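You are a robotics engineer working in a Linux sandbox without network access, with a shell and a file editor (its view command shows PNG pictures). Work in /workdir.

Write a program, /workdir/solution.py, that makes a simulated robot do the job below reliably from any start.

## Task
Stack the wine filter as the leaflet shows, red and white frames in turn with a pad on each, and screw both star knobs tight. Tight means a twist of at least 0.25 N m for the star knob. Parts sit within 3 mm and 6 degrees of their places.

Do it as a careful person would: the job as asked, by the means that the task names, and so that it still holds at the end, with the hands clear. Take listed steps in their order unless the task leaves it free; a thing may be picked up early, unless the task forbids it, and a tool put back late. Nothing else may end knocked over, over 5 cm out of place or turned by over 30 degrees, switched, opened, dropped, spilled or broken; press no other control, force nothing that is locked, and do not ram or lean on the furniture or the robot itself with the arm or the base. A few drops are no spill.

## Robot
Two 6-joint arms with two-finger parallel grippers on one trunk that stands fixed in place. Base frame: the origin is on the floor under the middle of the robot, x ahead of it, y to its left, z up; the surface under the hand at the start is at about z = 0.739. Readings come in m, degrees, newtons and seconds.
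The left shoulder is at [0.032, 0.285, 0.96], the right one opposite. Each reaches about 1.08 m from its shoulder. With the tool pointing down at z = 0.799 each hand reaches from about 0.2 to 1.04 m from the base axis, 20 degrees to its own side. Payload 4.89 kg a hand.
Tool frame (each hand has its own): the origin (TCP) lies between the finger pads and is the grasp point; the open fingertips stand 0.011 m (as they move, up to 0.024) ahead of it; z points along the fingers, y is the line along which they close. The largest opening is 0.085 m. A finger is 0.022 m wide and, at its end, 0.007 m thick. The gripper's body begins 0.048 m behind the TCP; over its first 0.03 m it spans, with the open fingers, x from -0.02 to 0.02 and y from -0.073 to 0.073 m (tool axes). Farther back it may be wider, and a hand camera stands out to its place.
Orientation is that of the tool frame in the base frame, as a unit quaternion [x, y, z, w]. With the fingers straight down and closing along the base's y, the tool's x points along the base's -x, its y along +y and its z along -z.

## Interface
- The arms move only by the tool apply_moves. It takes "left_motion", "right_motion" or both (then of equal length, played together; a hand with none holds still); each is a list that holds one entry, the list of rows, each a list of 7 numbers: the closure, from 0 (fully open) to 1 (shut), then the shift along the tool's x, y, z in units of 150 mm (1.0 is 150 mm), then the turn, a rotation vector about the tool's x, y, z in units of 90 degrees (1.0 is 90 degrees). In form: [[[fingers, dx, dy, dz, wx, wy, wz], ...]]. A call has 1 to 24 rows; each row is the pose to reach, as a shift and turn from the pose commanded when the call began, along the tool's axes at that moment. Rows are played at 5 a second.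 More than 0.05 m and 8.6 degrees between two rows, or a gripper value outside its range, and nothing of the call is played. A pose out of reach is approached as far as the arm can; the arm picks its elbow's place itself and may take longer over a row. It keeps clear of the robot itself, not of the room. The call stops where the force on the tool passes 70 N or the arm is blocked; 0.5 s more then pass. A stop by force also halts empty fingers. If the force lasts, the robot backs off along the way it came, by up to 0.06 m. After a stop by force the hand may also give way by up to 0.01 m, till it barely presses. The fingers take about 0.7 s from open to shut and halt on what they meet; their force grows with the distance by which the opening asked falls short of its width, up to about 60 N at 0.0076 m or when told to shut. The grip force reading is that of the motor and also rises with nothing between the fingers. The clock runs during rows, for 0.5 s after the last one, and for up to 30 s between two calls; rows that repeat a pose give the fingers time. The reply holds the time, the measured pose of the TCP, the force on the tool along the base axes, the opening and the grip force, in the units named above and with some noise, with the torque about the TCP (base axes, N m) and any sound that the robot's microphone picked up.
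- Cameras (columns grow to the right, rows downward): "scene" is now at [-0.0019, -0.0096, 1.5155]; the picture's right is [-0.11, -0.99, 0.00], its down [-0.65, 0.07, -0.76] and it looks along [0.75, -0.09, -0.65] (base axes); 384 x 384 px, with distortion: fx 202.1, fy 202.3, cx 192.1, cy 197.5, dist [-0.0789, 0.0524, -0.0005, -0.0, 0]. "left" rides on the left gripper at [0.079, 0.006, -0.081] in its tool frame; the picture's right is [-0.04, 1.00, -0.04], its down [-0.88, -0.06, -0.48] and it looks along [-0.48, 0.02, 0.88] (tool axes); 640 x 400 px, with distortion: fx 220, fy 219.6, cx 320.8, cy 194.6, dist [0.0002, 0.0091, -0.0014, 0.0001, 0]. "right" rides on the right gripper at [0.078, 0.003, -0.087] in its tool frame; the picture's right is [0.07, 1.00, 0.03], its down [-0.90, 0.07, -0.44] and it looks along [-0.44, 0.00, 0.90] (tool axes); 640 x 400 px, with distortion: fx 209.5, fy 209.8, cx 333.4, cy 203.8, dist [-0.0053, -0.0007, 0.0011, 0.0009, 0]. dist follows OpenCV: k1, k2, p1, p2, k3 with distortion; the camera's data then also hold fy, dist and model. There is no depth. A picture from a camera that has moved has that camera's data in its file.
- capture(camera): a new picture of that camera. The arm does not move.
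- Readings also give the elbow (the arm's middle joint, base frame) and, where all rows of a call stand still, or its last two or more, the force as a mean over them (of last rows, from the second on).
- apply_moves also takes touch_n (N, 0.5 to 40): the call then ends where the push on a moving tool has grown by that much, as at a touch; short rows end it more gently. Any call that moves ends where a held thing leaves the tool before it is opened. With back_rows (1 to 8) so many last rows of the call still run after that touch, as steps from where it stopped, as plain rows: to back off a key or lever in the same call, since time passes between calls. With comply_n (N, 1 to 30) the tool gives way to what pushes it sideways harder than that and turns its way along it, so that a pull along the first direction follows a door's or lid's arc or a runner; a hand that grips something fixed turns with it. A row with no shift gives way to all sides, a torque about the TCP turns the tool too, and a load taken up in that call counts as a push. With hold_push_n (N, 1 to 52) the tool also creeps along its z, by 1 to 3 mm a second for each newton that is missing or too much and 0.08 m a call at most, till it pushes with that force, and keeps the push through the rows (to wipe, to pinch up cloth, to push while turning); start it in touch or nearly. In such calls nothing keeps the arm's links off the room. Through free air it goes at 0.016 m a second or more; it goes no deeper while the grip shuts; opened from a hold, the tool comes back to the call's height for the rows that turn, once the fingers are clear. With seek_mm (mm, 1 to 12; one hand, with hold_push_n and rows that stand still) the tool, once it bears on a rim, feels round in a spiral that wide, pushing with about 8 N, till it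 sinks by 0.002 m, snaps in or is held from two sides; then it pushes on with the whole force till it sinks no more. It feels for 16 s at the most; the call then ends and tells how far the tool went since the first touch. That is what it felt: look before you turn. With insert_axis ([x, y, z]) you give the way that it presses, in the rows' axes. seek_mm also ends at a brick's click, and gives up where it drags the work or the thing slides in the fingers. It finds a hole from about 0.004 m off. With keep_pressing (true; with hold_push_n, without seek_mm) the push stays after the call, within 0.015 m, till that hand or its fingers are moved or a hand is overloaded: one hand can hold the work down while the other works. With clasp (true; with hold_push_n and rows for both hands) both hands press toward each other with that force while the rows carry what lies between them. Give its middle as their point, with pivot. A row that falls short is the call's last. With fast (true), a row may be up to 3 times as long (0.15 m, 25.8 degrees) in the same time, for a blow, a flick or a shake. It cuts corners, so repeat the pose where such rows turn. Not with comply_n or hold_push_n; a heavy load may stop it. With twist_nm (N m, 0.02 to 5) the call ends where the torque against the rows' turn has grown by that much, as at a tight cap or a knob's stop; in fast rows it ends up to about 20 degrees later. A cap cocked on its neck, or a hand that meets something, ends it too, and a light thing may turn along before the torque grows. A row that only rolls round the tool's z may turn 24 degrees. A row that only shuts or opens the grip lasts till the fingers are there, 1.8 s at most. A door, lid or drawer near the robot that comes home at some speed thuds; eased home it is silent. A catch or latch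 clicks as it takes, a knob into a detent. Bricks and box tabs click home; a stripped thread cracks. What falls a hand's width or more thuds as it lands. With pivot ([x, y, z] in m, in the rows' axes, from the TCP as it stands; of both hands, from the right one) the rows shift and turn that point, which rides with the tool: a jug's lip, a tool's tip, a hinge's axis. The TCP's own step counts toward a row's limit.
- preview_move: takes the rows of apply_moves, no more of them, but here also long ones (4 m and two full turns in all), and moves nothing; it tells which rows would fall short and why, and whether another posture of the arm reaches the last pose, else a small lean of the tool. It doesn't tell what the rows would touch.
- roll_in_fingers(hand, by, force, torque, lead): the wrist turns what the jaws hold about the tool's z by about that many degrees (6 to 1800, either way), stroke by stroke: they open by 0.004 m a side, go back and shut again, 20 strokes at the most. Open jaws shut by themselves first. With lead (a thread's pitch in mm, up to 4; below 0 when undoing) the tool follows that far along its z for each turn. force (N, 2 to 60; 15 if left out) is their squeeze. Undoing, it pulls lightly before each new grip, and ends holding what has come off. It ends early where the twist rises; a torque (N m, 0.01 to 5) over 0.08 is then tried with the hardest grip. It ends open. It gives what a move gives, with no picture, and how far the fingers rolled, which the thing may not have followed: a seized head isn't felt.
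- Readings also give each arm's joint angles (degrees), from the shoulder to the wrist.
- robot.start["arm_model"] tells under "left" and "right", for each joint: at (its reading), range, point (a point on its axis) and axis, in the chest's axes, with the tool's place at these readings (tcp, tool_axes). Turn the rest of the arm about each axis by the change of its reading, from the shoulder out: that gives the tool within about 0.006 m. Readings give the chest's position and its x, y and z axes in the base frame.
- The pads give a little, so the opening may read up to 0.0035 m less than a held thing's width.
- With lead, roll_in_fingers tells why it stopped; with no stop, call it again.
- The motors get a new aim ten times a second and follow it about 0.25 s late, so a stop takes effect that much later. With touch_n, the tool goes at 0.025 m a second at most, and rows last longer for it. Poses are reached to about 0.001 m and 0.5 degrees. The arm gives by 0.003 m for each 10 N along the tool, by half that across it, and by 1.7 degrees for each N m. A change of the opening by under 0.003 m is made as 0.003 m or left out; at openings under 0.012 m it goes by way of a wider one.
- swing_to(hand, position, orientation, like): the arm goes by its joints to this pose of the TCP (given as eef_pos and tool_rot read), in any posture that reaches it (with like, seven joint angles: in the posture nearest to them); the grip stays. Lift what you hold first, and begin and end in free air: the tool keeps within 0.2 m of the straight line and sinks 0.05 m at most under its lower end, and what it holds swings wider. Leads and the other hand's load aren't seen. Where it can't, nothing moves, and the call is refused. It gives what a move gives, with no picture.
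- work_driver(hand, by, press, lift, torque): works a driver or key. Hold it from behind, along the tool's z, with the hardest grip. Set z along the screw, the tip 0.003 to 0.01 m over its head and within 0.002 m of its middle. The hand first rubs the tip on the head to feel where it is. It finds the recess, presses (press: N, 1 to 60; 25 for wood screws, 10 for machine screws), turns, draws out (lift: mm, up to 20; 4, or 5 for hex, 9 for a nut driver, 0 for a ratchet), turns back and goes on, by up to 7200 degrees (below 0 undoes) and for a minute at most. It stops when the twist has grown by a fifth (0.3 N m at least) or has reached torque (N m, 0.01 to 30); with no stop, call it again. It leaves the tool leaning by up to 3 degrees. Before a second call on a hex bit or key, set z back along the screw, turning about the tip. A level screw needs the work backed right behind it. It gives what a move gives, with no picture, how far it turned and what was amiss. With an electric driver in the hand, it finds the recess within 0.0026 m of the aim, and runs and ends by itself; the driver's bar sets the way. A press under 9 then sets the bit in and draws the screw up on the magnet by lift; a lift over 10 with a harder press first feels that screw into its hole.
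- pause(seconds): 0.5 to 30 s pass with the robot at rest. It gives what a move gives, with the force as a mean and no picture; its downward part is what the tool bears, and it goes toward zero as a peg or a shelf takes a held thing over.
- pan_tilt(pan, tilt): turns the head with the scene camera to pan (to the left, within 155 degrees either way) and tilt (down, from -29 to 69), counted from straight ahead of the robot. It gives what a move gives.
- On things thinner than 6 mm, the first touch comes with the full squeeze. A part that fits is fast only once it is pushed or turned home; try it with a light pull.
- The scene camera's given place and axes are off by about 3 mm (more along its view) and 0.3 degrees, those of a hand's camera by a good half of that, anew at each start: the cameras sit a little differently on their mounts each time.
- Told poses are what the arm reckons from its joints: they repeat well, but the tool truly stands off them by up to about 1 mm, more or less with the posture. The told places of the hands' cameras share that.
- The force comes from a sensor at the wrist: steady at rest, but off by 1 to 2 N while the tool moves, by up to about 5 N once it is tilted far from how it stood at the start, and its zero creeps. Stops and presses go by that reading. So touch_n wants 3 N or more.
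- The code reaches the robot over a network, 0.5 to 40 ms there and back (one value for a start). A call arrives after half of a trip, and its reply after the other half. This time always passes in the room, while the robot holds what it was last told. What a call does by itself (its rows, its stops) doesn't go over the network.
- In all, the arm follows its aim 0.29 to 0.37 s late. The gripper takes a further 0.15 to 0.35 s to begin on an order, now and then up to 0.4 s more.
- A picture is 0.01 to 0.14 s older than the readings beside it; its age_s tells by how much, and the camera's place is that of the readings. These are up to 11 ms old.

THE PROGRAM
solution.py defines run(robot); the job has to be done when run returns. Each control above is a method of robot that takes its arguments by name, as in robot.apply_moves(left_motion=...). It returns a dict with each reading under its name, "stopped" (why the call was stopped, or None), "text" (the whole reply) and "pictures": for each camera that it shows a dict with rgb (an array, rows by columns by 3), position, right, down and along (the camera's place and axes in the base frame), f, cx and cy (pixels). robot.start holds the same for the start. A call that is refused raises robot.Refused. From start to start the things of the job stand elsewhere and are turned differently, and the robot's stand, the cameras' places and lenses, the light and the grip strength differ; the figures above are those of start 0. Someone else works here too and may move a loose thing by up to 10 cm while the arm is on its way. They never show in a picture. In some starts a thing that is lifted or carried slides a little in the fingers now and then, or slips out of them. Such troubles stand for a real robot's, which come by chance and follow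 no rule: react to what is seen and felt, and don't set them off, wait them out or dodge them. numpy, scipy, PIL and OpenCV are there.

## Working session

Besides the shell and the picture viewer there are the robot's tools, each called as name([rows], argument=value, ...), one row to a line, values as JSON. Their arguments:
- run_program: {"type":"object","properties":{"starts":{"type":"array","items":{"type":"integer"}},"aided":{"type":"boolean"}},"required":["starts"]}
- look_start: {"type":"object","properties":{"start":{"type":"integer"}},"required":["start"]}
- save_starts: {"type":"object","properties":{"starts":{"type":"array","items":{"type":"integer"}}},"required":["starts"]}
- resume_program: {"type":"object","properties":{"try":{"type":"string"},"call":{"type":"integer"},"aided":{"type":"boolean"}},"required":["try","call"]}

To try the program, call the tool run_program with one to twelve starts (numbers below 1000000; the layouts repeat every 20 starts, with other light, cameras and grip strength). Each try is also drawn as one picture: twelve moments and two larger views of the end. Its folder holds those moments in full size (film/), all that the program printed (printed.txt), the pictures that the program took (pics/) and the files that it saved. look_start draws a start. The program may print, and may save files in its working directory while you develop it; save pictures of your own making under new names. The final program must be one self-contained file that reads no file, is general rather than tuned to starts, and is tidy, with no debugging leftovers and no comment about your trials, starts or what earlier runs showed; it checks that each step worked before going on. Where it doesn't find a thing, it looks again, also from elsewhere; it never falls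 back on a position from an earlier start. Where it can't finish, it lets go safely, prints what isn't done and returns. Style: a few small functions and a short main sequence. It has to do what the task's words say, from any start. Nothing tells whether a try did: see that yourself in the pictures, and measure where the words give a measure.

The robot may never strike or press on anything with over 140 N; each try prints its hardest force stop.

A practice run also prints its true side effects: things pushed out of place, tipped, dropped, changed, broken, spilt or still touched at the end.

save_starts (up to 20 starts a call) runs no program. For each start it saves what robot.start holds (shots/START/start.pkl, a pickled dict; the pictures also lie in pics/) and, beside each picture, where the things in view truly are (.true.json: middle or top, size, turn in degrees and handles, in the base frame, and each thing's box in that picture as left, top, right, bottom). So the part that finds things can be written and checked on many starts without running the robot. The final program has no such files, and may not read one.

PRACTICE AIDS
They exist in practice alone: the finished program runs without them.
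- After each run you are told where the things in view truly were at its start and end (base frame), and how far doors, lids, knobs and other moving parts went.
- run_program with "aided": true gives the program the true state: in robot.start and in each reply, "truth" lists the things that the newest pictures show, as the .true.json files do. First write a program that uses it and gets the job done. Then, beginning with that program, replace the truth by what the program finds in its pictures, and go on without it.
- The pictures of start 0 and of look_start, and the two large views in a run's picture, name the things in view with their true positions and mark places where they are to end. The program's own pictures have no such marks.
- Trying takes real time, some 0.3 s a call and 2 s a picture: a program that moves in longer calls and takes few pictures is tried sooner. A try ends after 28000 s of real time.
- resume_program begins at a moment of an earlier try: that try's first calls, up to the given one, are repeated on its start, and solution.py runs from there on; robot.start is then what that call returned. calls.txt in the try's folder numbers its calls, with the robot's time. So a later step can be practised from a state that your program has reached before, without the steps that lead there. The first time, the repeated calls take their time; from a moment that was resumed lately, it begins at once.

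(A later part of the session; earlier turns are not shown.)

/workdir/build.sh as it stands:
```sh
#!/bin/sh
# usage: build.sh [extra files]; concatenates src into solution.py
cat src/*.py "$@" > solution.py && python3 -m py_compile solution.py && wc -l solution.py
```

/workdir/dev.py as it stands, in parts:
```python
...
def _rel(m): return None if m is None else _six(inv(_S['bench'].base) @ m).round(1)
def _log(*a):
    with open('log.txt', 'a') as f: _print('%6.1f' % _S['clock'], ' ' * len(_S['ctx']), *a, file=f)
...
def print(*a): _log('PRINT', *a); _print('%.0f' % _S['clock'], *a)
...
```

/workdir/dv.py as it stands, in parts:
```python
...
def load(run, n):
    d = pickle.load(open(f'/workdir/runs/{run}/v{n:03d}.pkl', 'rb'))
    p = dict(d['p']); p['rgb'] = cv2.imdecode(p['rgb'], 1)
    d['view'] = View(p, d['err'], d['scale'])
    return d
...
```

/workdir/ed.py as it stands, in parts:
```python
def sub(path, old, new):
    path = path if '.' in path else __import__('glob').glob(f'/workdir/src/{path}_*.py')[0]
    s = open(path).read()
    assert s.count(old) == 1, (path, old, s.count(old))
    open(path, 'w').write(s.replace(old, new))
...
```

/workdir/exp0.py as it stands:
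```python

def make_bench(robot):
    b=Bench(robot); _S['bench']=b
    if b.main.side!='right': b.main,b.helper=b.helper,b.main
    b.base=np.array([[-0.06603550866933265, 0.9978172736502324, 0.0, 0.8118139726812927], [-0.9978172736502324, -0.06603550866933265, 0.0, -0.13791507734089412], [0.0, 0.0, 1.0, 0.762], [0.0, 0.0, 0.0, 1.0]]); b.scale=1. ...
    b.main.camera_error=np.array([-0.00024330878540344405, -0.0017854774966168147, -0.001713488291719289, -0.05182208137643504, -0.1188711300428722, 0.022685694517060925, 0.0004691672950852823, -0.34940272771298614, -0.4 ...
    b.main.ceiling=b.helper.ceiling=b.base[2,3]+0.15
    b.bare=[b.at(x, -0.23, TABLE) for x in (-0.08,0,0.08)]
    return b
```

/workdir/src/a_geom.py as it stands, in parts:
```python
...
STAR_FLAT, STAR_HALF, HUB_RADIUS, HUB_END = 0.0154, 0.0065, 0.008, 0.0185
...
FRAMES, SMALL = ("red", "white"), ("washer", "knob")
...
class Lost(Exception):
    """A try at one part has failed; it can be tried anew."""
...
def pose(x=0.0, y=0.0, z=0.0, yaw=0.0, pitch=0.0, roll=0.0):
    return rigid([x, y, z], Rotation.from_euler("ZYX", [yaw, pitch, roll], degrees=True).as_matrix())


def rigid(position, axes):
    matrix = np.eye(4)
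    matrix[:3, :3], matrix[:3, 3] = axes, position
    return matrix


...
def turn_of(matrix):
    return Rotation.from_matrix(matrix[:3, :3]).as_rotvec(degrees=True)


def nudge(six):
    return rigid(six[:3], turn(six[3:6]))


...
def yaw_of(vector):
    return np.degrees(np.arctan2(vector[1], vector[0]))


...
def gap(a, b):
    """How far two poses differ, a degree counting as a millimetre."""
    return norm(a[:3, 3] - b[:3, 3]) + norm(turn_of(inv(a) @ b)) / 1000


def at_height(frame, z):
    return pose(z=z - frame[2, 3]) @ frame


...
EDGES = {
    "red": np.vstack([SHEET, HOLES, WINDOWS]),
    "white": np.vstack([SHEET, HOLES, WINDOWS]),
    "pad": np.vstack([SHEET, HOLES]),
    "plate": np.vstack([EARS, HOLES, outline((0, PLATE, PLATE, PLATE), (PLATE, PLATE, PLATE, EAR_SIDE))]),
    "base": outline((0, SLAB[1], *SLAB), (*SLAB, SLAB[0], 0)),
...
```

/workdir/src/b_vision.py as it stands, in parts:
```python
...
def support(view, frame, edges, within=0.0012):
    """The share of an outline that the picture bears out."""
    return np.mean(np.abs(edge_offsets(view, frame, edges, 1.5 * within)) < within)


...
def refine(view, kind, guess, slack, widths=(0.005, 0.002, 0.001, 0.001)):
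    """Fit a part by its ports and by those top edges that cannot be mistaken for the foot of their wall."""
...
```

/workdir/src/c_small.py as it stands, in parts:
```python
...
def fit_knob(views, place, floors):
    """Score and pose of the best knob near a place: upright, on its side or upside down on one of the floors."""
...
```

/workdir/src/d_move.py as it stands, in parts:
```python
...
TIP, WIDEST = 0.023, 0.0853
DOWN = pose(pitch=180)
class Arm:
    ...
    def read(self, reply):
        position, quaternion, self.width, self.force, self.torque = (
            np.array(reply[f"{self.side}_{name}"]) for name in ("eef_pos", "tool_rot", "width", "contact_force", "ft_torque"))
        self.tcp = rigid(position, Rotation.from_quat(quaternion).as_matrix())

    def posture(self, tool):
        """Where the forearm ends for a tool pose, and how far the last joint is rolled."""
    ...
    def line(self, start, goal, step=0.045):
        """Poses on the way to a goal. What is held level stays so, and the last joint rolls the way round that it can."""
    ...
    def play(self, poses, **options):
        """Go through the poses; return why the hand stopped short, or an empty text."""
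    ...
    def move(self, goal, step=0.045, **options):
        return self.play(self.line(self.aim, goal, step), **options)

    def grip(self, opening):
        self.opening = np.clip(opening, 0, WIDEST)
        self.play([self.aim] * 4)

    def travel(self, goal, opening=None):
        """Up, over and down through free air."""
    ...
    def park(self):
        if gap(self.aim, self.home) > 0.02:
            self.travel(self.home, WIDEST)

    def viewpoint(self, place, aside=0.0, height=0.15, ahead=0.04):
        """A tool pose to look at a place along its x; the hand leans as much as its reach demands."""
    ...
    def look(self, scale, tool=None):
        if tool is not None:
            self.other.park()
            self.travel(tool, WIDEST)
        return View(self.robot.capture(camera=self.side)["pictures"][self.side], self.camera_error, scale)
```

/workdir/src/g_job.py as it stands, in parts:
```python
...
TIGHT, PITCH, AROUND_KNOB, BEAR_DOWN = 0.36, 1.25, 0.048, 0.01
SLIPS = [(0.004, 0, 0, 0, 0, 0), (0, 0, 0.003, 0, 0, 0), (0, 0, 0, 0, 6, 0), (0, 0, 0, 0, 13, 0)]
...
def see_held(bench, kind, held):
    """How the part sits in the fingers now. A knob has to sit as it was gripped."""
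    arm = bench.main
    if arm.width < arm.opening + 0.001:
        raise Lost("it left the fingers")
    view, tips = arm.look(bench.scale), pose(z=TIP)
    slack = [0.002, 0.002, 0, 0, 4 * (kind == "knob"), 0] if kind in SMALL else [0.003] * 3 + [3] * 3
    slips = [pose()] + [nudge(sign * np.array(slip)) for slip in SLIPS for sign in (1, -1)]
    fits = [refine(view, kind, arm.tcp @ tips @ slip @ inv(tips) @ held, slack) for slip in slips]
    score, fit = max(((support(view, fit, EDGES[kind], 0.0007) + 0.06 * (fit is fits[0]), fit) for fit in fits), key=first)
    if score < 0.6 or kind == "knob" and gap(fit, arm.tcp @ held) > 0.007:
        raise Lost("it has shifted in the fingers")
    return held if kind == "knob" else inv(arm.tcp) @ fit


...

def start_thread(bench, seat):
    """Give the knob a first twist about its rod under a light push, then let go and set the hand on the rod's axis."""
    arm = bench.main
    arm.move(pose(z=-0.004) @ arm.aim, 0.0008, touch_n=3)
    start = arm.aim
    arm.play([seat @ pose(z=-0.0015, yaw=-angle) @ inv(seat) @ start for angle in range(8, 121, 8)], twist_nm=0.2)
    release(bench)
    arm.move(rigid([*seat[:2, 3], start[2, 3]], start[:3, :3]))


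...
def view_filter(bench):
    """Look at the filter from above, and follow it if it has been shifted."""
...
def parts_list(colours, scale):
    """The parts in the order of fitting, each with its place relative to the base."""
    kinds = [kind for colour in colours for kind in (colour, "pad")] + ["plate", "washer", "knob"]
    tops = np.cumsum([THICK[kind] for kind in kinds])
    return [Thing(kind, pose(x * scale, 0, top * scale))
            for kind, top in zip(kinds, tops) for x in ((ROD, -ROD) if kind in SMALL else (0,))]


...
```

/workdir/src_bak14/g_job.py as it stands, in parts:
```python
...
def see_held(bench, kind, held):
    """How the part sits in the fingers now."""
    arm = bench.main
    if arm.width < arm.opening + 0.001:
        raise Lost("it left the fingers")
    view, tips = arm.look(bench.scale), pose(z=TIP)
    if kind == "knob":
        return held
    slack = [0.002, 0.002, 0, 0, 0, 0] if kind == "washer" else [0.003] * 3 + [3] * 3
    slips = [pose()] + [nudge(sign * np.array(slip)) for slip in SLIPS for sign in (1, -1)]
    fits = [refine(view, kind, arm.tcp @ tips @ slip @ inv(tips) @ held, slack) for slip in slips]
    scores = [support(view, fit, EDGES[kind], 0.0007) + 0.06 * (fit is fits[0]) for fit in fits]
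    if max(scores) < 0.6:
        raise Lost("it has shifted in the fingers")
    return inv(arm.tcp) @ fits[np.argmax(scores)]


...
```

View /workdir/m.png

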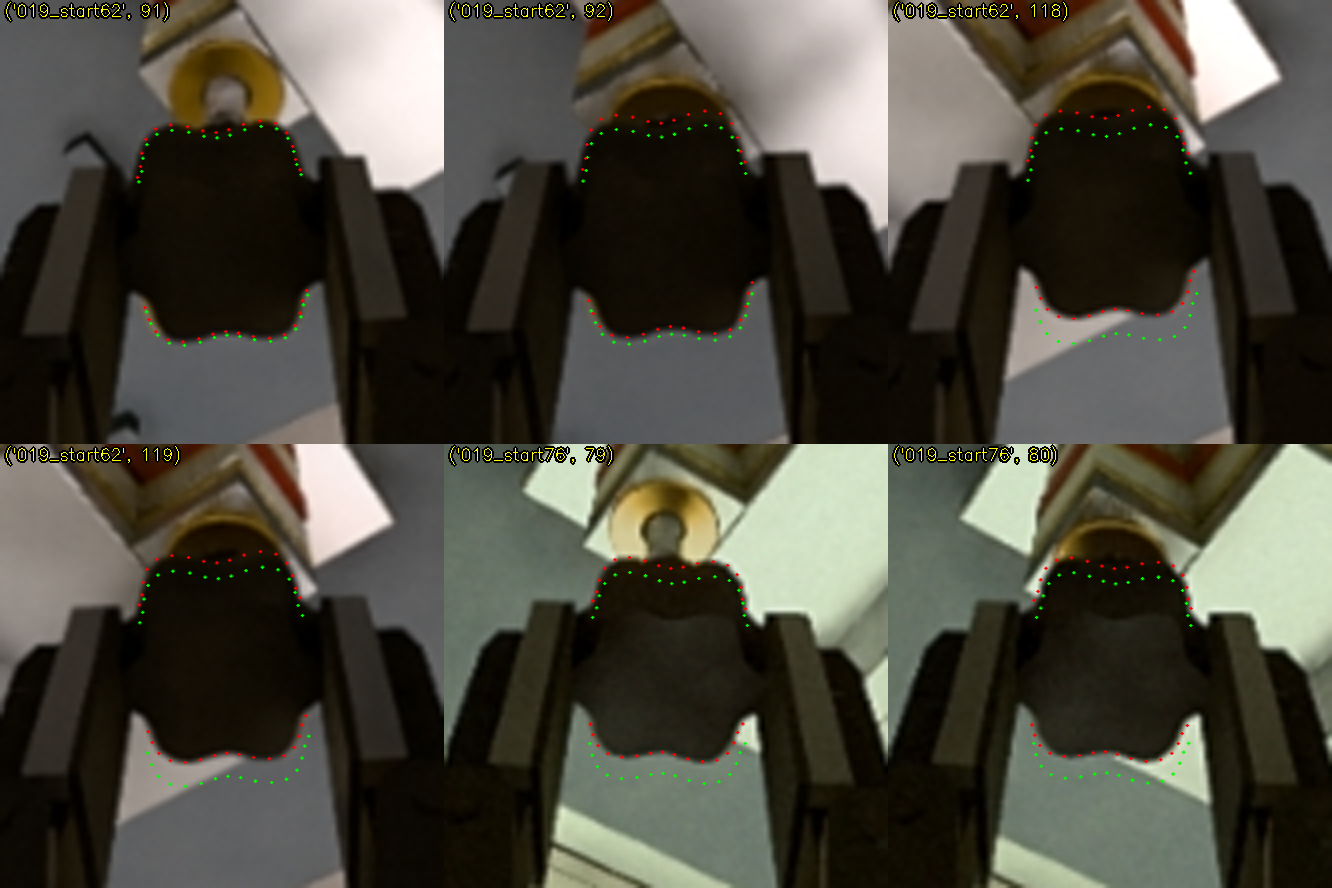

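```bash
cd /workdir && cat > t28.py <<'EOF'
from dv import *
import os
for run in sorted(os.listdir('runs')):
    if run[:3] not in ('014', '015', '019'): continue
    for f in sorted(glob.glob(f'runs/{run}/v*.pkl')):
        d = pickle.load(open(f, 'rb'))
        if d['ctx'][-1:] != ['see_held'] or not d.get('held') or d['held'][0] != 'knob': continue
        n = int(f[-7:-4]); d = load(run, n); view = d['view']; kind, held = d['held']; tcp = d['tcp']; tips = pose(z=TIP)
        out = []
        for slack in ([0, 0.001, 0.004, 0, 0, 0], [0.002, 0.001, 0.004, 0, 0, 0]):
            slips = [pose()] + [nudge(sign * np.array(slip)) for slip in SLIPS for sign in (1, -1) if np.dot(slip, slack)]
            fits = [refine(view, kind, tcp @ tips @ slip @ inv(tips) @ held, slack) for slip in slips]
            sc = [support(view, fit, EDGES[kind], 0.0007) + 0.06 * (fit is fits[0]) for fit in fits]
            b = fits[int(np.argmax(sc))]
            out += [round(max(sc), 2), ((inv(tcp) @ b)[:3, 3] - held[:3, 3]) * 1000]
        print(run, n, *out)
EOF
python3 t28.py
```

```text
014_start42 74 0.51 [ 1.38  0.8  -0.29] 0.51 [-0.01  0.91  1.34]
014_start42 75 0.45 [ 2.46  1.42 -2.04] 0.61 [-0.53 -0.53 -8.3 ]
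014_start42 125 0.39 [ 2.64  1.52 -3.14] 0.42 [-0.17  0.71  1.14]
014_start42 126 0.42 [ 0.88  0.51 -0.51] 0.48 [0.01 0.68 0.64]
014_start42 127 0.36 [0.74 0.43 0.17] 0.36 [0.42 0.42 0.68]
014_start42 128 0.39 [ 1.38  0.79 -4.65] 0.39 [ 5.28 -0.13  2.91]
014_start42 129 0.42 [ 0.46  0.27 -0.34] 0.48 [-0.58  0.73  0.57]
014_start42 130 0.42 [ 2.46  1.42 -3.21] 0.42 [0.08 0.14 0.23]
014_start42 131 0.45 [ 1.85  1.07 -1.79] 0.45 [ 1.52  1.52 -1.62]
014_start42 132 0.39 [ 2.53  1.46 -6.99] 0.52 [6.8  0.03 0.03]
014_start42 133 0.48 [ 2.39  1.38 -3.59] 0.45 [ 4.08  1.11 -7.95]
014_start42 134 0.36 [ 0.45  0.26 -0.46] 0.42 [ 3.37 -0.61  4.11]
014_start42 135 0.36 [0.5  0.29 0.14] 0.45 [ 5.75 -0.03  1.7 ]
014_start42 136 0.45 [ 0.62  0.36 -0.2 ] 0.45 [ 5.84 -0.08  1.45]
014_start43 80 0.42 [ 1.8   1.04 -5.4 ] 0.42 [ 6.3  -0.05  0.41]
014_start43 81 0.3 [ 2.03  1.17 -5.2 ] 0.42 [ 6.24  0.26 -1.05]
014_start43 86 0.45 [ 1.1   0.63 -5.05] 0.48 [ 1.6   1.2  -6.01]
014_start43 87 0.33 [ 1.65  0.95 -5.87] 0.45 [5.76 0.25 0.18]
014_start43 88 0.3 [ 2.19  1.27 -3.74] 0.48 [5.73 0.26 0.19]
014_start43 89 0.54 [ 1.28  0.74 -5.  ] 0.48 [ 5.55 -0.13  0.5 ]
014_start43 90 0.42 [ 2.24  1.29 -4.69] 0.45 [ 6.15  0.49 -0.44]
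014_start43 91 0.33 [ 1.8   1.04 -6.76] 0.48 [ 5.92  0.25 -0.61]
014_start43 92 0.39 [ 1.46  0.84 -5.46] 0.48 [ 6.14  0.23 -0.61]
014_start43 93 0.33 [ 2.18  1.26 -4.18] 0.48 [ 5.56  0.3  -0.45]
014_start43 94 0.48 [ 2.22  1.28 -6.87] 0.45 [ 6.13  0.17 -1.05]
014_start43 95 0.48 [ 2.36  1.36 -6.74] 0.52 [ 6.42  0.23 -0.72]
014_start43 96 0.36 [ 1.7   0.98 -5.94] 0.42 [5.82 0.36 0.  ]
014_start43 97 0.36 [ 1.63  0.94 -5.63] 0.45 [5.93 0.35 0.05]
014_start43 98 0.42 [ 1.67  0.96 -6.08] 0.42 [ 6.4   0.25 -1.5 ]
014_start43 99 0.45 [ 1.2   0.69 -4.9 ] 0.48 [ 6.01  0.11 -0.38]
014_start43 100 0.39 [ 2.18  1.26 -6.98] 0.48 [ 6.59  0.34 -1.08]
014_start43 101 0.48 [ 1.59  0.92 -5.83] 0.48 [5.17 0.16 0.97]
014_start43 102 0.3 [ 2.16  1.25 -3.42] 0.48 [ 5.93  0.01 -0.44]
014_start43 103 0.39 [ 2.47  1.42 -6.88] 0.45 [ 6.08  0.07 -1.18]
014_start43 104 0.45 [ 2.18  1.26 -7.25] 0.48 [ 5.63  0.35 -0.1 ]
014_start43 105 0.48 [ 3.24  1.87 -8.05] 0.45 [ 5.9   0.26 -0.81]
014_start43 106 0.45 [ 2.38  1.37 -6.95] 0.45 [ 6.16  0.28 -0.66]
014_start43 107 0.42 [ 1.58  0.91 -5.53] 0.45 [5.71 0.18 0.05]
014_start43 108 0.39 [ 2.56  1.48 -7.45] 0.42 [5.89 0.32 0.15]
014_start43 109 0.42 [ 1.36  0.79 -5.43] 0.42 [ 6.1   0.19 -1.02]
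014_start43 110 0.42 [ 2.45  1.41 -7.55] 0.48 [5.26 0.28 0.75]
014_start43 111 0.33 [ 2.45  1.41 -6.72] 0.45 [ 5.98  0.17 -1.28]
014_start43 112 0.45 [ 1.45  0.84 -5.88] 0.52 [ 6.23  0.22 -1.35]
014_start43 113 0.55 [ 2.47  1.43 -7.26] 0.39 [ 4.55 -0.14  1.63]
014_start43 114 0.58 [ 2.12  1.22 -7.05] 0.42 [5.44 0.29 0.63]
014_start43 115 0.39 [ 1.95  1.13 -6.61] 0.42 [5.56 0.23 0.43]
014_start43 116 0.45 [ 1.8   1.04 -6.04] 0.52 [ 6.5   0.28 -1.41]
014_start43 117 0.45 [ 1.97  1.14 -6.78] 0.48 [5.45 0.42 0.36]
014_start43 118 0.42 [ 2.51  1.45 -7.03] 0.42 [5.94 0.47 0.28]
014_start43 119 0.42 [ 1.47  0.85 -5.84] 0.45 [5.67 0.17 0.32]
014_start43 120 0.42 [ 1.92  1.11 -6.62] 0.45 [ 6.29  0.03 -0.85]
014_start43 121 0.45 [ 1.34  0.78 -4.97] 0.45 [5.71 0.17 0.3 ]
014_start43 122 0.45 [ 2.49  1.44 -7.33] 0.45 [ 5.67  0.17 -0.35]
015_start60 102 1.0 [0.   0.08 1.03] 1.03 [0.36 0.08 0.6 ]
015_start60 103 0.97 [0.   0.58 0.58] 1.0 [0.37 0.57 0.14]
015_start60 108 0.97 [ 0.    0.19 -0.16] 0.97 [ 0.14  0.19 -0.33]
015_start60 109 1.06 [-0.    0.25 -0.57] 1.06 [-0.21  0.26 -0.31]
015_start61 82 0.82 [0.   0.45 2.51] 0.94 [1.79 0.27 0.41]
015_start61 83 0.79 [-0.    0.35  1.87] 0.88 [ 1.72  0.25 -0.04]
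015_start61 91 0.82 [-0.    0.52  2.09] 0.94 [1.78 0.61 0.04]
015_start61 92 0.73 [-0.   -0.08  1.85] 0.94 [ 1.61 -0.01  0.07]
019_start62 91 0.88 [ 0.   -0.06  1.13] 0.91 [ 1.23 -0.17 -0.55]
019_start62 92 0.85 [ 0.   -0.25  1.51] 0.88 [ 1.5  -0.27 -0.25]
019_start62 97 0.94 [ 0.   -0.38 -1.24] 1.03 [-0.78 -0.33 -0.29]
019_start62 98 0.91 [-0.   -0.47 -0.81] 1.0 [-0.7  -0.42  0.02]
019_start62 99 0.88 [-0.   -0.26 -0.87] 0.91 [-0.65 -0.25 -0.13]
019_start62 109 1.0 [-0.   -0.47  5.06] 1.03 [-0.16 -0.48  5.26]
019_start62 110 0.97 [-0.   -0.02  4.66] 0.97 [-0.21 -0.04  4.91]
019_start62 111 0.97 [-0.    0.07  4.8 ] 0.97 [-0.13  0.06  4.96]
019_start62 112 1.0 [ 0.   -0.12  4.99] 1.0 [ 0.22 -0.1   4.71]
019_start62 113 0.97 [ 0.   -0.41  4.88] 0.97 [-0.13 -0.43  5.04]
019_start62 114 0.97 [ 0.   -0.38  4.48] 0.97 [-0.38 -0.4   4.95]
019_start62 115 0.97 [ 0.   -0.32  4.57] 0.97 [-0.45 -0.36  5.09]
019_start62 116 1.0 [-0.   -0.21  4.92] 1.0 [ 0.01 -0.21  4.91]
019_start62 117 0.97 [-0.   -0.29  4.91] 0.97 [ 0.06 -0.28  4.84]
019_start62 118 0.97 [ 0.   -0.29  5.34] 0.97 [ 0.22 -0.26  5.09]
019_start62 119 0.97 [ 0.   -0.28  5.1 ] 0.97 [-0.03 -0.28  5.09]
019_start62 126 0.94 [-0.   -0.14  0.71] 0.94 [ 0.43 -0.15  0.16]
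019_start62 127 0.94 [-0.   -0.03  0.64] 0.94 [ 0.42 -0.03  0.16]
019_start63 77 1.0 [0.   0.28 0.27] 1.0 [-0.11  0.29  0.42]
019_start63 78 1.03 [-0.    0.19  0.07] 1.0 [-0.34  0.27  0.51]
019_start63 83 0.94 [0.   0.45 0.37] 0.91 [ 0.37  0.46 -0.06]
019_start63 84 0.97 [-0.    0.19  0.54] 0.97 [0.27 0.23 0.22]
019_start64 97 0.97 [ 0.   -0.48 -0.45] 1.0 [ 0.06 -0.48 -0.53]
019_start64 98 0.88 [0.   0.14 0.38] 0.88 [ 0.41  0.15 -0.11]
019_start64 111 0.97 [ 0.   -0.39  0.35] 0.97 [ 0.11 -0.4   0.21]
019_start64 112 0.91 [ 0.   -0.29  0.07] 0.91 [-0.44 -0.2   0.6 ]
019_start76 79 0.94 [ 0.   -0.16  4.52] 0.94 [-0.22 -0.15  4.78]
019_start76 80 1.0 [ 0.   -0.1   4.58] 1.0 [ 0.12 -0.1   4.43]
019_start76 85 0.97 [ 0.   -0.2   0.05] 0.97 [ 0.35 -0.22 -0.35]
019_start76 86 0.97 [-0.   -0.04 -0.1 ] 1.0 [ 0.65 -0.06 -0.82]
019_start76 113 0.97 [ 0.   -0.09  0.28] 0.97 [ 0.25 -0.09 -0.02]
019_start76 114 1.0 [-0.    0.05  0.44] 1.0 [0.17 0.05 0.25]
```

```bash
cd /workdir && for r in 019_start62 019_start63 019_start64 019_start76; do echo $r; python3 - $r <<'EOF'
import re, sys
out = ''
for l in open(f'/workdir/runs/{sys.argv[1]}/log.txt'):
    if 'wrench>' in l: out += '\n  '
    m = re.search(r"\['wrench'\] (\w*).* T \[([^\]]*)\]", l)
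    if m:
        t = [float(x) for x in m.group(2).split()]
        out += '%.2f%s%s ' % (t[2], '*' if abs(t[0]) + abs(t[1]) > 0.8 else '', '!' if m.group(1) else '')
    if 'find_barbs' in l and out and out[-1] == ' ': out += '| ' + l.split('[')[-1].strip()
print(out)
EOF
done
```

```text
019_start62

  0.05 0.04 0.11 0.09 0.06 0.09 0.11 0.12 0.10 0.11 0.15 0.14 0.11 0.11 0.13 
  0.13 0.11 0.12 0.14 0.19 0.18 0.20 0.15 0.18 0.23 0.21 0.19 0.15 0.18 0.25 
  0.16 0.18 0.21 0.22 0.27 0.21 0.20 0.20 0.22 0.24 0.22 0.19 0.04! | 1.08  0.87 -0.17]
  0.05 0.04 0.05 0.04 0.08 0.05 0.07 0.09 0.07 0.09 0.10 0.11 0.08 0.12 0.11 
  0.12 0.16 0.13 0.14 0.15 0.15 0.25* 0.18 0.27* 0.22 0.11 0.21 0.16 0.14 0.26 
  -0.06 -0.08 0.35* 0.37* -0.09* 0.35* 0.07 0.31* 0.36* 0.38 | 0.94 -4.26 -5.05]
  0.36 0.40* 
  0.21 -0.04! 
019_start63

  0.05 0.08 0.09 0.11 0.18 0.14 0.25 0.33 0.28 0.38 | -0.25  0.44 -0.19]
  0.14 0.19* 0.12 0.00* 0.05 0.29* 0.20* 0.40 | 0.29  0.98 -0.4 ]
  0.07 -0.04 0.09 0.23 0.31 0.20 0.27* 0.20 0.15* 0.38* 
  -0.35! 
019_start64

  0.07 0.09 0.09 0.10 0.13 0.11 0.12 0.17 0.17 0.18 0.17 0.18 0.21 0.23 0.25 
  0.22 0.31 0.26 0.31 0.28 0.31 0.29 0.38 | -0.92  1.08  0.3 ]
  0.05 0.06 0.06 0.07 0.10 0.07 0.09 0.09 0.14 0.14 0.17 0.16 0.15 0.20 0.19 
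  0.15 0.23 0.19 -0.08 0.14 0.24 0.28 0.08 0.22 0.18 0.34 0.33 0.37 | -0.58  0.45 -0.22]
  0.00 0.01 -0.05 -0.22 0.09 0.21 0.37 
  0.04! 
019_start76

  0.07 0.05 0.08 0.07 0.08 0.06 0.10 0.11 0.14 0.16 0.13 0.16 0.16 0.17 0.18 
  0.18 0.19 0.22 0.26 0.20 0.24 0.24 0.22 0.23 0.24 0.29 0.33 0.36 | -0.32  0.32  0.09]
  0.03 0.06 0.07 0.07 0.05 0.06 0.06 0.05 0.07 0.07 0.11 0.09 0.09 0.12 0.12 
  0.11 0.15 0.14 0.15 0.19* 0.19* 0.22* 0.20* 0.16 0.21 0.17 0.28 0.27* 0.04* 0.43* | -1.02  0.72 -0.87]
  -0.24! 
  0.29* 0.35* 
```

```bash
cd /workdir && cat mkexp.py; echo ----; cat exp1.py | head -40; echo ----; tail -50 runs/019_start63/calls.txt | cut -c1-150; grep -E "calibrate v|retighten|find_barbs" runs/019_start63/log.txt | tail -12 | cut -c1-250; grep "calibrate v" runs/019_start63/log.txt
```

```text
# mkexp.py RUN view_of_main view_of_helper > prelude: defines make_bench(robot)
import pickle,sys
run=sys.argv[1]; a,b=(pickle.load(open(f'runs/{run}/v{int(n):03d}.pkl','rb')) for n in sys.argv[2:4])
assert a['side']!=b['side']
print(f'''
def make_bench(robot):
    b=Bench(robot); _S['bench']=b
    if b.main.side!={a['side']!r}: b.main,b.helper=b.helper,b.main
    b.base=np.array({a['base'].tolist()}); b.scale={float(a['scale'])}
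    b.main.camera_error=np.array({a['err'].tolist()}); b.helper.camera_error=np.array({b['err'].tolist()})
    b.main.ceiling=b.helper.ceiling=b.base[2,3]+0.15
    b.bare=[b.at(x, -0.23, TABLE) for x in (-0.08,0,0.08)]
    return b
''')
----
def _run(robot):
    b=make_bench(robot); arm=b.main; th=Thing('washer',b.base@pose(-.08,-.21,-.025)); b.things=[th]; res={}
    V=[(0,0.013,0.003,10),(0,0.013,0.003,-10),(-0.0015,0.013,0.003,10),(-0.0015,0.013,0.003,-10),(-0.0015,0.013,0.002,10),(0,0.007,0.002,-10)]
    for v in V*5:
        lift,extra,squeeze,lean=v; stage='a'
        try:
            b.things=[th]; th=examine(b,th) or th; width=0.0224*b.scale; sine=np.sin(np.radians(lean))
            tool=th.pose@pose(z=-0.005)@pose(yaw=-90)@pose(-0.012*sine*0-0.009*np.sign(lean)*np.cos(np.radians(lean)),0,0.011*abs(sine),0,lean,180)@pose(z=-TIP)
            arm.travel(pose(z=0.012)@tool,width+extra)
            arm.move(tool,0.002,touch_n=4); z0=arm.aim; f0=arm.force[2]
            arm.move(pose(z=lift)@arm.aim,0.002); stage='g'
            arm.grip(width-squeeze); w1=arm.width; f1=arm.force[2]; zz=arm.tcp[2,3]; stage='l'
            _log('V',v,f0,f1,'dz %.1f'%((zz-z0[2,3])*1000),w1)
            arm.move(pose(z=0.005)@z0,0.002); stage='m'
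            arm.play(arm.line(arm.aim,pose(z=0.06)@z0,0.02)+[pose(x=0.04,z=0.06)@z0]+arm.line(pose(z=0.06)@z0,pose(z=0.008)@z0,0.02))
            stage='OK' if arm.width>0.0225 else 'e'
            arm.move(z0,0.002,touch_n=3); arm.grip(0.035)
        except Lost as e: pass
        _log('RES',stage); res.setdefault(v,[]).append(stage)
    for v in res: print(v,res[v])
    arm.park()
----
354 1039.5 s apply_moves
355 1041.6 s apply_moves
356 1043.5 s apply_moves
357 1045.0 s apply_moves
358 1046.6 s apply_moves
359 1048.1 s apply_moves
360 1050.0 s apply_moves
361 1052.3 s apply_moves
362 1053.8 s apply_moves
363 1055.3 s apply_moves
364 1057.6 s apply_moves
365 1059.1 s apply_moves
366 1061.8 s apply_moves
367 1063.1 s apply_moves
368 1065.8 s apply_moves
369 1065.8 s capture
370 1067.7 s apply_moves
371 1067.7 s capture
372 1069.5 s apply_moves
373 1069.5 s capture
374 1072.3 s apply_moves
375 1075.5 s apply_moves
376 1076.8 s apply_moves
377 1078.5 s apply_moves
378 1080.5 s apply_moves
379 1082.6 s apply_moves
380 1084.5 s apply_moves
381 1086.0 s apply_moves
382 1087.5 s apply_moves
383 1089.0 s apply_moves
384 1090.5 s apply_moves
385 1092.0 s apply_moves
386 1093.5 s apply_moves
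387 1095.2 s apply_moves
388 1096.7 s apply_moves
389 1098.6 s apply_moves
390 1100.1 s apply_moves
391 1101.6 s apply_moves
392 1103.9 s apply_moves
393 1105.4 s apply_moves
394 1107.9 s apply_moves
395 1110.0 s apply_moves
396 1112.1 s apply_moves
397 1114.0 s apply_moves
398 1115.1 s apply_moves
399 1116.0 s apply_moves
400 1117.9 s apply_moves
401 1119.3 s apply_moves
402 1123.1 s apply_moves
403 1124.3 s apply_moves
 495.6     find_barbs v55 [-0.08  0.39  0.13]
 522.2     find_barbs v59 [-0.2   0.24  0.01]
 554.0     find_barbs v65 [0.   0.38 0.05]
 594.3     find_barbs v73 [-0.45  0.31 -0.04]
 827.8    find_barbs v79 [-0.25  0.44 -0.19]
1065.8    find_barbs v85 [ 0.29  0.98 -0.4 ]
1067.7    find_barbs v86 [-0.21  0.77  0.31]
1069.5    find_barbs v87 [ 0.17 -0.99 -0.3 ]
1075.5  retighten> =====
1080.5     . l ['retighten']  [ 52.6   0.2 106.8] lag [-0.1  0.2 -0.2] [ 0.   0.  -0.1] F [-0.3 -0.4  1.5] w 0.0476
1103.9  retighten> =====
1110.0     . l ['retighten']  [-52.8   0.3 107.2] lag [-0.1  0.3  0.2] [-0.1 -0.2  0.2] F [-0.5 -0.4  1.5] w 0.0476
  63.6  calibrate v9 left [746.73 191.89 764.8    0.     0.   -81.4 ] scale 1.0129 [ 1.63 -1.69 -3.68  0.06  0.03 -0.06  0.07 -0.19 -0.45] [ 1.3   0.87 -0.15 -0.04  0.06 -0.08 -0.01 -0.19 -0.16]
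```

```bash
cd /workdir && cat ed.py && python3 - <<'EOF'
from ed import *
sub('g', '''    """How the part sits in the fingers now. A knob has to sit as it was gripped."""''', '''    """How the part sits in the fingers now."""''')
sub('g', '''    slack = [0.002, 0.002, 0, 0, 4 * (kind == "knob"), 0] if kind in SMALL else [0.003] * 3 + [3] * 3
    slips = [pose()] + [nudge(sign * np.array(slip)) for slip in SLIPS for sign in (1, -1)]
''', '''    slack = [0.002, 0.002, 0.004 * (kind == "knob"), 0, 0, 0] if kind in SMALL else [0.003] * 3 + [3] * 3
    slips = [pose()] + [nudge(sign * np.array(slip)) for slip in SLIPS[:2 if kind == "knob" else 4] for sign in (1, -1)]
''')
sub('g', '''    if score < 0.6 or kind == "knob" and gap(fit, arm.tcp @ held) > 0.007:
        raise Lost("it has shifted in the fingers")
    return held if kind == "knob" else inv(arm.tcp) @ fit
''', '''    if score < 0.6:
        raise Lost("it has shifted in the fingers")
    return inv(arm.tcp) @ fit
''')
sub('g', 'def start_thread(bench, seat):', 'def start_thread(bench, held, seat):')
sub('g', '''    arm.move(rigid([*seat[:2, 3], start[2, 3]], start[:3, :3]))''', '''    arm.move(rigid([*seat[:2, 3], (start @ held)[2, 3] + TIP - STAR_HALF], start[:3, :3]), 0.003)''')
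sub('g', 'start_thread(bench, seat)\n                tighten', 'start_thread(bench, held, seat)\n                tighten')
EOF
python3 mkexp.py 019_start63 87 1 > exp0.py || python3 mkexp.py 019_start63 87 3 > exp0.py
cat > exp1.py <<'EOF'
def _run(robot):
    b=make_bench(robot); arm=b.main
    parts=parts_list(2*FRAMES,b.scale)
    view_filter(b)
    def still(n):
        arm.play([arm.aim]*n); return arm.torque.copy()
    for knob,close in zip(parts[::-1][:2],(0.0,0.0)):
        seat=b.base@knob.pose; place=pose(*seat[:3,3],yaw_of(b.base[:3,1]))
        views=[arm.look(b.scale,arm.viewpoint(place,a,0.1)) for a in (0.1,-0.1,0)]
        s,fr=fit_knob(views,seat[:3,3],[seat[2,3]-HUB_END*b.scale]); print('fit',s,_rel(fr))
        tool=min((pose(*seat[:3,3],yaw_of(fr[:3,0])+60*k)@pose(z=TIP-STAR_HALF)@DOWN for k in range(6)),key=lambda t:abs(arm.posture(t)[1]+60))
        arm.travel(pose(z=0.02)@tool,AROUND_KNOB); arm.move(tool,0.003,touch_n=4)
        start=arm.aim; print('idle',still(5),still(1),still(1))
        arm.grip(close); arm.move(start@pose(z=BEAR_DOWN),0.002)
        print('w',arm.width, robot.pause(seconds=1)['text'])
        for angles in np.arange(1,121).reshape(-1,4):
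            arm.play([start@pose(z=BEAR_DOWN,yaw=a) for a in angles]); t0=arm.torque.copy()
            r=[still(1) for _ in range(3)]; m=[still(6) for _ in range(2)]
            arm.read(robot.pause(seconds=1)); p=arm.torque.copy()
            lag=turn_of(arm.tcp@inv(arm.aim))[2]
            _log('A',angles[-1],'inst',np.array([t0[2]]+[x[2] for x in r]),'rows',np.array([x[2] for x in m]),'pause',p,'lag %.2f'%lag,'w',arm.width,'Fz',arm.force[2])
            if min(p[2],m[0][2],m[1][2])>0.8: break
        arm.move(at_height(arm.aim,arm.tcp[2,3]),0.003); arm.grip(AROUND_KNOB)
        view_filter(b)
    arm.park()
EOF
cat exp0.py | head -5; ./build.sh dev.py exp0.py exp1.py
```

```text
def sub(path, old, new):
    path = path if '.' in path else __import__('glob').glob(f'/workdir/src/{path}_*.py')[0]
    s = open(path).read()
    assert s.count(old) == 1, (path, old, s.count(old))
    open(path, 'w').write(s.replace(old, new))
def between(path, a, b, new):
    path = path if '.' in path else __import__('glob').glob(f'/workdir/src/{path}_*.py')[0]
    s = open(path).read()
    i = s.index(a); j = s.index(b, i) if b else len(s)
    open(path, 'w').write(s[:i] + new + s[j:])

def make_bench(robot):
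    b=Bench(robot); _S['bench']=b
    if b.main.side!='left': b.main,b.helper=b.helper,b.main
    b.base=np.array([[0.1481525446250652, 0.9889645208606412, 0.0, 0.7484723182290622], [-0.9889645208606413, 0.14815254462506516, 0.0, 0.19206537828730813], [0.0, 0.0, 1.0, 0.7648], [0.0, 0.0, 0.0, 1.0]]); b.scale=1.012935593434415
1232 solution.py
```

resume_program(try="019_start63", call=403, aided=true)

```text
start 63: the program ran to its end; ended at 1768 s after 473 calls; force stops 0; side effects: none; picture: runs/020_start63/film.png
truly, at the start (base frame, m): red filter frame middle [0.639, 0.539, 0.752], turned -46.0 degrees; filter pad middle [0.672, 0.39, 0.758], turned -9.0 degrees; white filter frame middle [1.01, -0.156, 0.748], turned -77.0 degrees; filter pad middle [0.728, -0.027, 0.758], turned -16.0 degrees; red filter frame middle [0.822, 0.593, 0.75], turned 42.0 degrees; filter pad middle [0.824, 0.421, 0.758], turned 11.0 degrees; white filter frame middle [0.752, -0.169, 0.752], turned -164.0 degrees; filter pad middle [0.89, -0.006, 0.758], turned 12.0 degrees; pressure plate middle [0.878, 0.129, 0.759], turned -87.0 degrees; washer middle [0.773, 0.322, 0.755], turned -74.0 degrees; washer middle [0.809, 0.068, 0.755], turned -99.0 degrees; star knob middle [0.673, 0.311, 0.759], turned -144.0 degrees; star knob middle [0.669, 0.044, 0.759], turned -142.0 degrees; filter base middle [0.736, 0.19, 0.798], turned -81.0 degrees; grey plastic board middle [0.779, 0.197, 0.746], turned -81.0 degrees
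truly, at the end (base frame, m): red filter frame middle [0.693, 0.227, 0.769], turned -163.0 degrees; filter pad middle [0.692, 0.227, 0.777], turned 17.0 degrees; white filter frame middle [0.693, 0.228, 0.815], turned 17.0 degrees; filter pad middle [0.693, 0.227, 0.792], turned 17.0 degrees; red filter frame middle [0.692, 0.227, 0.8], turned -163.0 degrees; filter pad middle [0.692, 0.227, 0.808], turned 17.0 degrees; white filter frame middle [0.692, 0.227, 0.785], turned 17.0 degrees; filter pad middle [0.693, 0.227, 0.823], turned -163.0 degrees; pressure plate middle [0.693, 0.228, 0.837], turned -163.0 degrees; washer middle [0.641, 0.212, 0.834], turned -153.0 degrees; star knob middle [0.642, 0.212, 0.848], turned -2.0 degrees; star knob middle [0.743, 0.243, 0.848], turned -41.0 degrees
1138 fit 0.5350198 [-52.8  -0.8  90.5   0.    0.  100.6]
1147 idle [-0.04  0.    0.  ] [-0.05 -0.04  0.  ] [-0.09  0.01  0.01]
1151 w 0.0312 clock: 1152.4
left_eef_pos: [0.7419, 0.2446, 0.8719]
left_tool_rot: [-0.629, 0.778, 0.001, 0.0]
left_contact_force: [-3.9, 2.8, 19.7]
left_mean force: [-5.42, 1.35, 21.43]
left_ft_torque: [-0.9, -0.04, 0.06]
left_width: 0.0312
left_gripper_force: 72.5
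left_joint angles: [3.5, 36.0, 0.0, 83.1, 118.9, 90.1, 81.4]
left_elbow: [0.3091, 0.398, 1.304]
right_eef_pos: [0.3489, -0.5999, 1.0302]
right_tool_rot: [0.0, 1.0, 0.001, 0.001]
right_contact_force: [-0.1, 0.1, -1.0]
right_mean force: [0.07, 0.03, -0.82]
right_ft_torque: [-0.02, -0.01, 0.02]
right_width: 0.0852
right_gripper_force: 0.1
right_joint angles: [-55.1, -23.7, 0.0, 125.0, 101.2, 89.9, -55.1]
right_elbow: [-0.0318, -0.2761, 1.3492]
chest position: [-0.0008, -0.0002, 0.96]
chest axes: [[1.0, 0.0, 0.0006], [0.0, 1.0, 0.0001], [-0.0006, -0.0001, 1.0]]
head pan, tilt: [10.5, 41.8]
1454 fit 0.12856804 [  53.1    9.6   87.3    2.9 -126.  -126. ]
1462 idle [-0.01 -0.1   0.01] [-0.03 -0.08  0.01] [ 0.   -0.08  0.  ]
1466 w 0.0 clock: 1468.0
left_eef_pos: [0.7558, 0.1404, 0.8617]
left_tool_rot: [-0.341, 0.94, -0.001, -0.002]
left_contact_force: [-0.5, 0.1, 1.0]
left_mean force: [-0.53, -0.05, 0.95]
left_ft_torque: [0.0, -0.09, 0.01]
left_width: 0.0
left_gripper_force: 58.6
left_joint angles: [11.6, 42.2, 0.0, 73.7, 115.8, 89.8, 51.5]
left_elbow: [0.3379, 0.356, 1.2749]
right_eef_pos: [0.3493, -0.6001, 1.0302]
right_tool_rot: [0.0, 1.0, 0.001, 0.0]
right_contact_force: [0.3, 0.2, -0.7]
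right_mean force: [0.34, 0.23, -0.72]
right_ft_torque: [-0.04, 0.05, 0.0]
right_width: 0.0852
right_gripper_force: 0.1
right_joint angles: [-55.1, -23.7, 0.0, 125.0, 101.2, 89.9, -55.1]
right_elbow: [-0.0318, -0.2761, 1.3492]
chest position: [0.0, 0.0002, 0.9603]
chest axes: [[1.0, 0.0, 0.0], [0.0, 1.0, 0.0], [0.0, 0.0, 1.0]]
head pan, tilt: [10.5, 41.8]
```

```bash
cd /workdir; grep " A " runs/020_start63/log.txt | head -30 | sed -E 's/ +/ /g'; grep -E "TEXT|find_barbs" runs/020_start63/log.txt
```

```text
1161.8 A 4 inst [ 0.49 0.06 0.43 -0.15] rows [-0.16 0.32] pause [-0.27 0.03 0.17] lag 0.15 w 0.0312 Fz 19.3
1171.6 A 8 inst [ 0.33 0. -0.13 0.39] rows [0.21 0. ] pause [-1.12 -0.03 0.34] lag 0.21 w 0.0312 Fz 20.3
1181.1 A 12 inst [ 0.1 -0.05 0.06 -0.19] rows [-0.24 -0.2 ] pause [0.32 0.07 0.31] lag 0.33 w 0.0312 Fz 18.5
1190.6 A 16 inst [0.61 0.28 0.22 0.51] rows [0.48 0.48] pause [0.73 0.29 0.14] lag 0.16 w 0.0312 Fz 13.2
1200.1 A 20 inst [0.75 0. 0.21 0.51] rows [ 0.45 -0.21] pause [ 1.13 -0.43 -0.22] lag 0.15 w 0.0312 Fz 12.9
1209.6 A 24 inst [0.68 0.5 0.49 0.49] rows [ 0.43 -0.17] pause [ 1.44 -0.04 0.07] lag 0.26 w 0.0312 Fz 14.8
1219.1 A 28 inst [ 0.64 -0.14 -0.19 0.25] rows [-0.24 0.52] pause [ 0.26 -0.02 0.49] lag 0.41 w 0.0312 Fz 12.9
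1228.5 A 32 inst [ 0.35 -0.1 -0.29 -0.12] rows [0.54 0.31] pause [ 0.5 0.06 -0.15] lag 0.31 w 0.0312 Fz 13.4
1238.0 A 36 inst [0.44 0.38 0.46 0.38] rows [0.54 0.57] pause [ 0.41 -0.19 0.54] lag 0.31 w 0.0312 Fz 14.1
1247.5 A 40 inst [ 0.64 -0.06 0.05 0.4 ] rows [0.47 0.16] pause [ 1.22 -0.12 -0.08] lag 0.54 w 0.0312 Fz 13.0
1257.0 A 44 inst [-0.15 0.46 -0.05 0.35] rows [0.39 0.19] pause [ 0.26 -0.2 0.29] lag 0.19 w 0.0312 Fz 12.3
1266.5 A 48 inst [ 0.05 -0.1 -0.16 0.12] rows [0.57 0.38] pause [ 1.1 -0.34 -0.04] lag 0.38 w 0.0312 Fz 12.9
1276.0 A 52 inst [0.81 0.67 0.37 0.47] rows [0.55 0.43] pause [-1.05 0.28 0.28] lag 0.24 w 0.0312 Fz 11.5
1285.4 A 56 inst [0.43 0.28 0.54 0.47] rows [0. 0.46] pause [-1.17 0.37 0.11] lag 0.26 w 0.0312 Fz 11.8
1294.9 A 60 inst [0.4 0.4 0.41 0.15] rows [ 0.1 -0.06] pause [-0.79 0.46 0.22] lag 0.19 w 0.0312 Fz 10.8
1304.4 A 64 inst [0.24 0.31 0.54 0.43] rows [-0.18 -0.03] pause [-0.74 0.36 0.27] lag 0.36 w 0.0312 Fz 9.8
1313.9 A 68 inst [0.11 0.24 0.33 0.41] rows [ 0.13 -0.03] pause [ 1.53 -0.65 0.14] lag 0.33 w 0.0312 Fz 9.2
1323.3 A 72 inst [ 0.49 0.58 0.13 -0.09] rows [-0.02 -0.23] pause [ 0.79 -0.67 -0.24] lag 0.31 w 0.0312 Fz 11.7
1332.8 A 76 inst [ 0.22 -0.1 0.14 0.07] rows [-0.23 0.11] pause [-0.44 0.49 0.08] lag -0.17 w 0.0312 Fz 9.7
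1342.3 A 80 inst [ 0.22 0.12 0.21 -0.07] rows [0.14 0.41] pause [ 0.55 -0.07 -0.01] lag 0.40 w 0.0312 Fz 11.5
1351.8 A 84 inst [ 0.38 0.31 -0.04 -0.28] rows [0.09 0.26] pause [ 0.02 -0.5 0.13] lag -0.19 w 0.0312 Fz 12.6
1361.3 A 88 inst [-0.09 0.02 0.27 -0.03] rows [ 0.26 -0.1 ] pause [ 0.66 -0.77 0.23] lag 0.24 w 0.0312 Fz 5.3
1370.8 A 92 inst [ 0.14 0.45 -0.01 0.31] rows [-0.22 0.15] pause [-0.53 0.73 -0.01] lag -0.01 w 0.0312 Fz 7.0
1380.3 A 96 inst [0.53 0.02 0.28 0.08] rows [ 0.08 -0.15] pause [ 0.65 -0.65 -0.2 ] lag 0.17 w 0.0312 Fz 10.4
1389.8 A 100 inst [0.69 0. 0.29 0.27] rows [-0.06 -0.04] pause [ 0.63 -0.93 -0.09] lag -0.01 w 0.0312 Fz 8.5
1399.3 A 104 inst [ 0.54 0.01 -0.1 0.16] rows [ 0.07 -0.1 ] pause [-0.4 0.18 0. ] lag -0.35 w 0.0312 Fz 13.1
1408.8 A 108 inst [0.14 0.29 0.12 0.1 ] rows [-0.01 -0.08] pause [-0.49 -0.56 -0.04] lag -0.13 w 0.0312 Fz 14.4
1418.2 A 112 inst [0.12 0.18 0.17 0.17] rows [0.08 0.05] pause [-0.25 -0.52 0.1 ] lag 0.17 w 0.0312 Fz 13.6
1427.8 A 116 inst [-0.05 0.09 0.05 -0.07] rows [0.15 0.17] pause [ 0.46 -0.89 0.08] lag 0.08 w 0.0312 Fz 6.1
1437.3 A 120 inst [0.66 0.37 0.11 0.09] rows [0.1 0.07] pause [ 0.06 -0.29 0.14] lag 0.16 w 0.0312 Fz 11.7
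1128.2  find_barbs v0 [-0.08  0.61 -1.06]
1130.1  find_barbs v1 [-0.32  0.81  0.18]
1131.9  find_barbs v2 [ 0.25 -0.8  -0.25]
1445.1  find_barbs v6 False
1447.0  find_barbs v7 False
1448.8  find_barbs v8 False
1760.2  find_barbs v12 False
1762.0  find_barbs v13 False
1763.8  find_barbs v14 False
```

```bash
cd /workdir && python3 dv.py 020_start63 full 2 1 0 6
```

```text
(no output)
```

View /workdir/m.png

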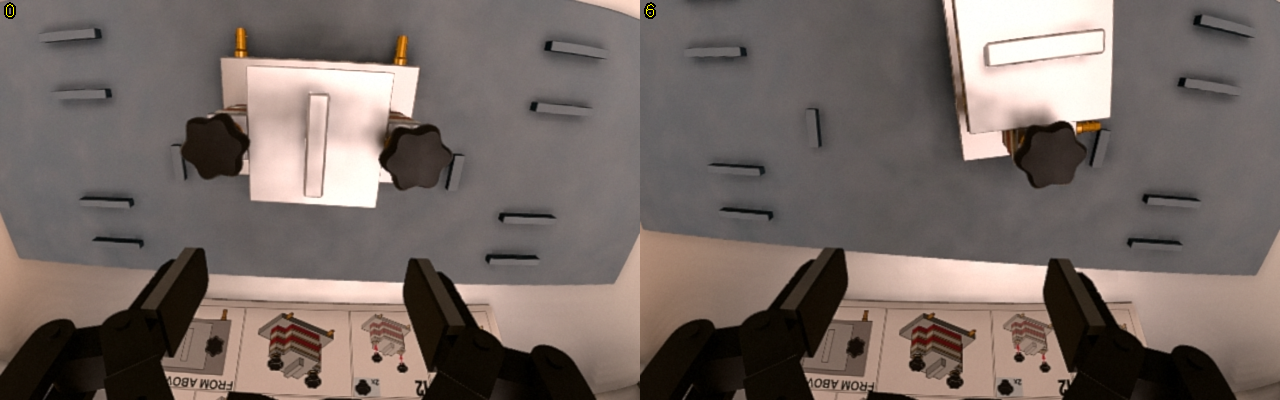

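```bash
cd /workdir
cat > exp1.py <<'EOF'
def _run(robot):
    b=make_bench(robot); arm=b.main
    parts=parts_list(2*FRAMES,b.scale)
    view_filter(b)
    def sample(tag,n=7):
        T=[];F=[]
        for _ in range(n):
            arm.read(robot.pause(seconds=0.5)); T.append(arm.torque); F.append(arm.force)
        T=np.array(T); _log('A',tag,'w',arm.width,'Fz %.1f'%np.mean(F,0)[2],'Tz',T[:,2],'sd',T.std(0))
    def quick(tag,n=6):
        T=[]
        for _ in range(n):
            r=robot.preview_move(left_motion=[[[0.5,0,0,0,0,0,0]]]); T.append((r.get('clock'),r.get('left_ft_torque')))
        _log('Q',tag,T)
    knob=parts[-1]
    seat=b.base@knob.pose; place=pose(*seat[:3,3],yaw_of(b.base[:3,1]))
    views=[arm.look(b.scale,arm.viewpoint(place,a,0.1)) for a in (0.1,-0.1,0)]
    s,fr=fit_knob(views,seat[:3,3],[seat[2,3]-HUB_END*b.scale]); print('fit',s,_rel(fr))
    tool=min((pose(*seat[:3,3],yaw_of(fr[:3,0])+60*k)@pose(z=TIP-STAR_HALF)@DOWN for k in range(6)),key=lambda t:abs(arm.posture(t)[1]+60))
    arm.travel(pose(z=0.02)@tool,AROUND_KNOB); arm.move(tool,0.003,touch_n=4)
    start=arm.aim; sample('idle',3); quick('idle',2)
    for opening in (0.0295,0.026,0.0):
        arm.grip(opening)
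        for down in (0,0.005,0.01):
            arm.move(start@pose(z=down),0.002); sample((opening,down))
        arm.move(start,0.002)
    arm.grip(AROUND_KNOB); arm.grip(0.029)
    for a in list(range(-3,-31,-3))+list(range(-27,31,3)):
        arm.play(arm.line(arm.aim,start@pose(yaw=a))); t=arm.torque[2]; sample((a,float(t)),2)
    arm.grip(AROUND_KNOB)
    view_filter(b)
EOF
./build.sh dev.py exp0.py exp1.py
```

```text
1238 solution.py
```

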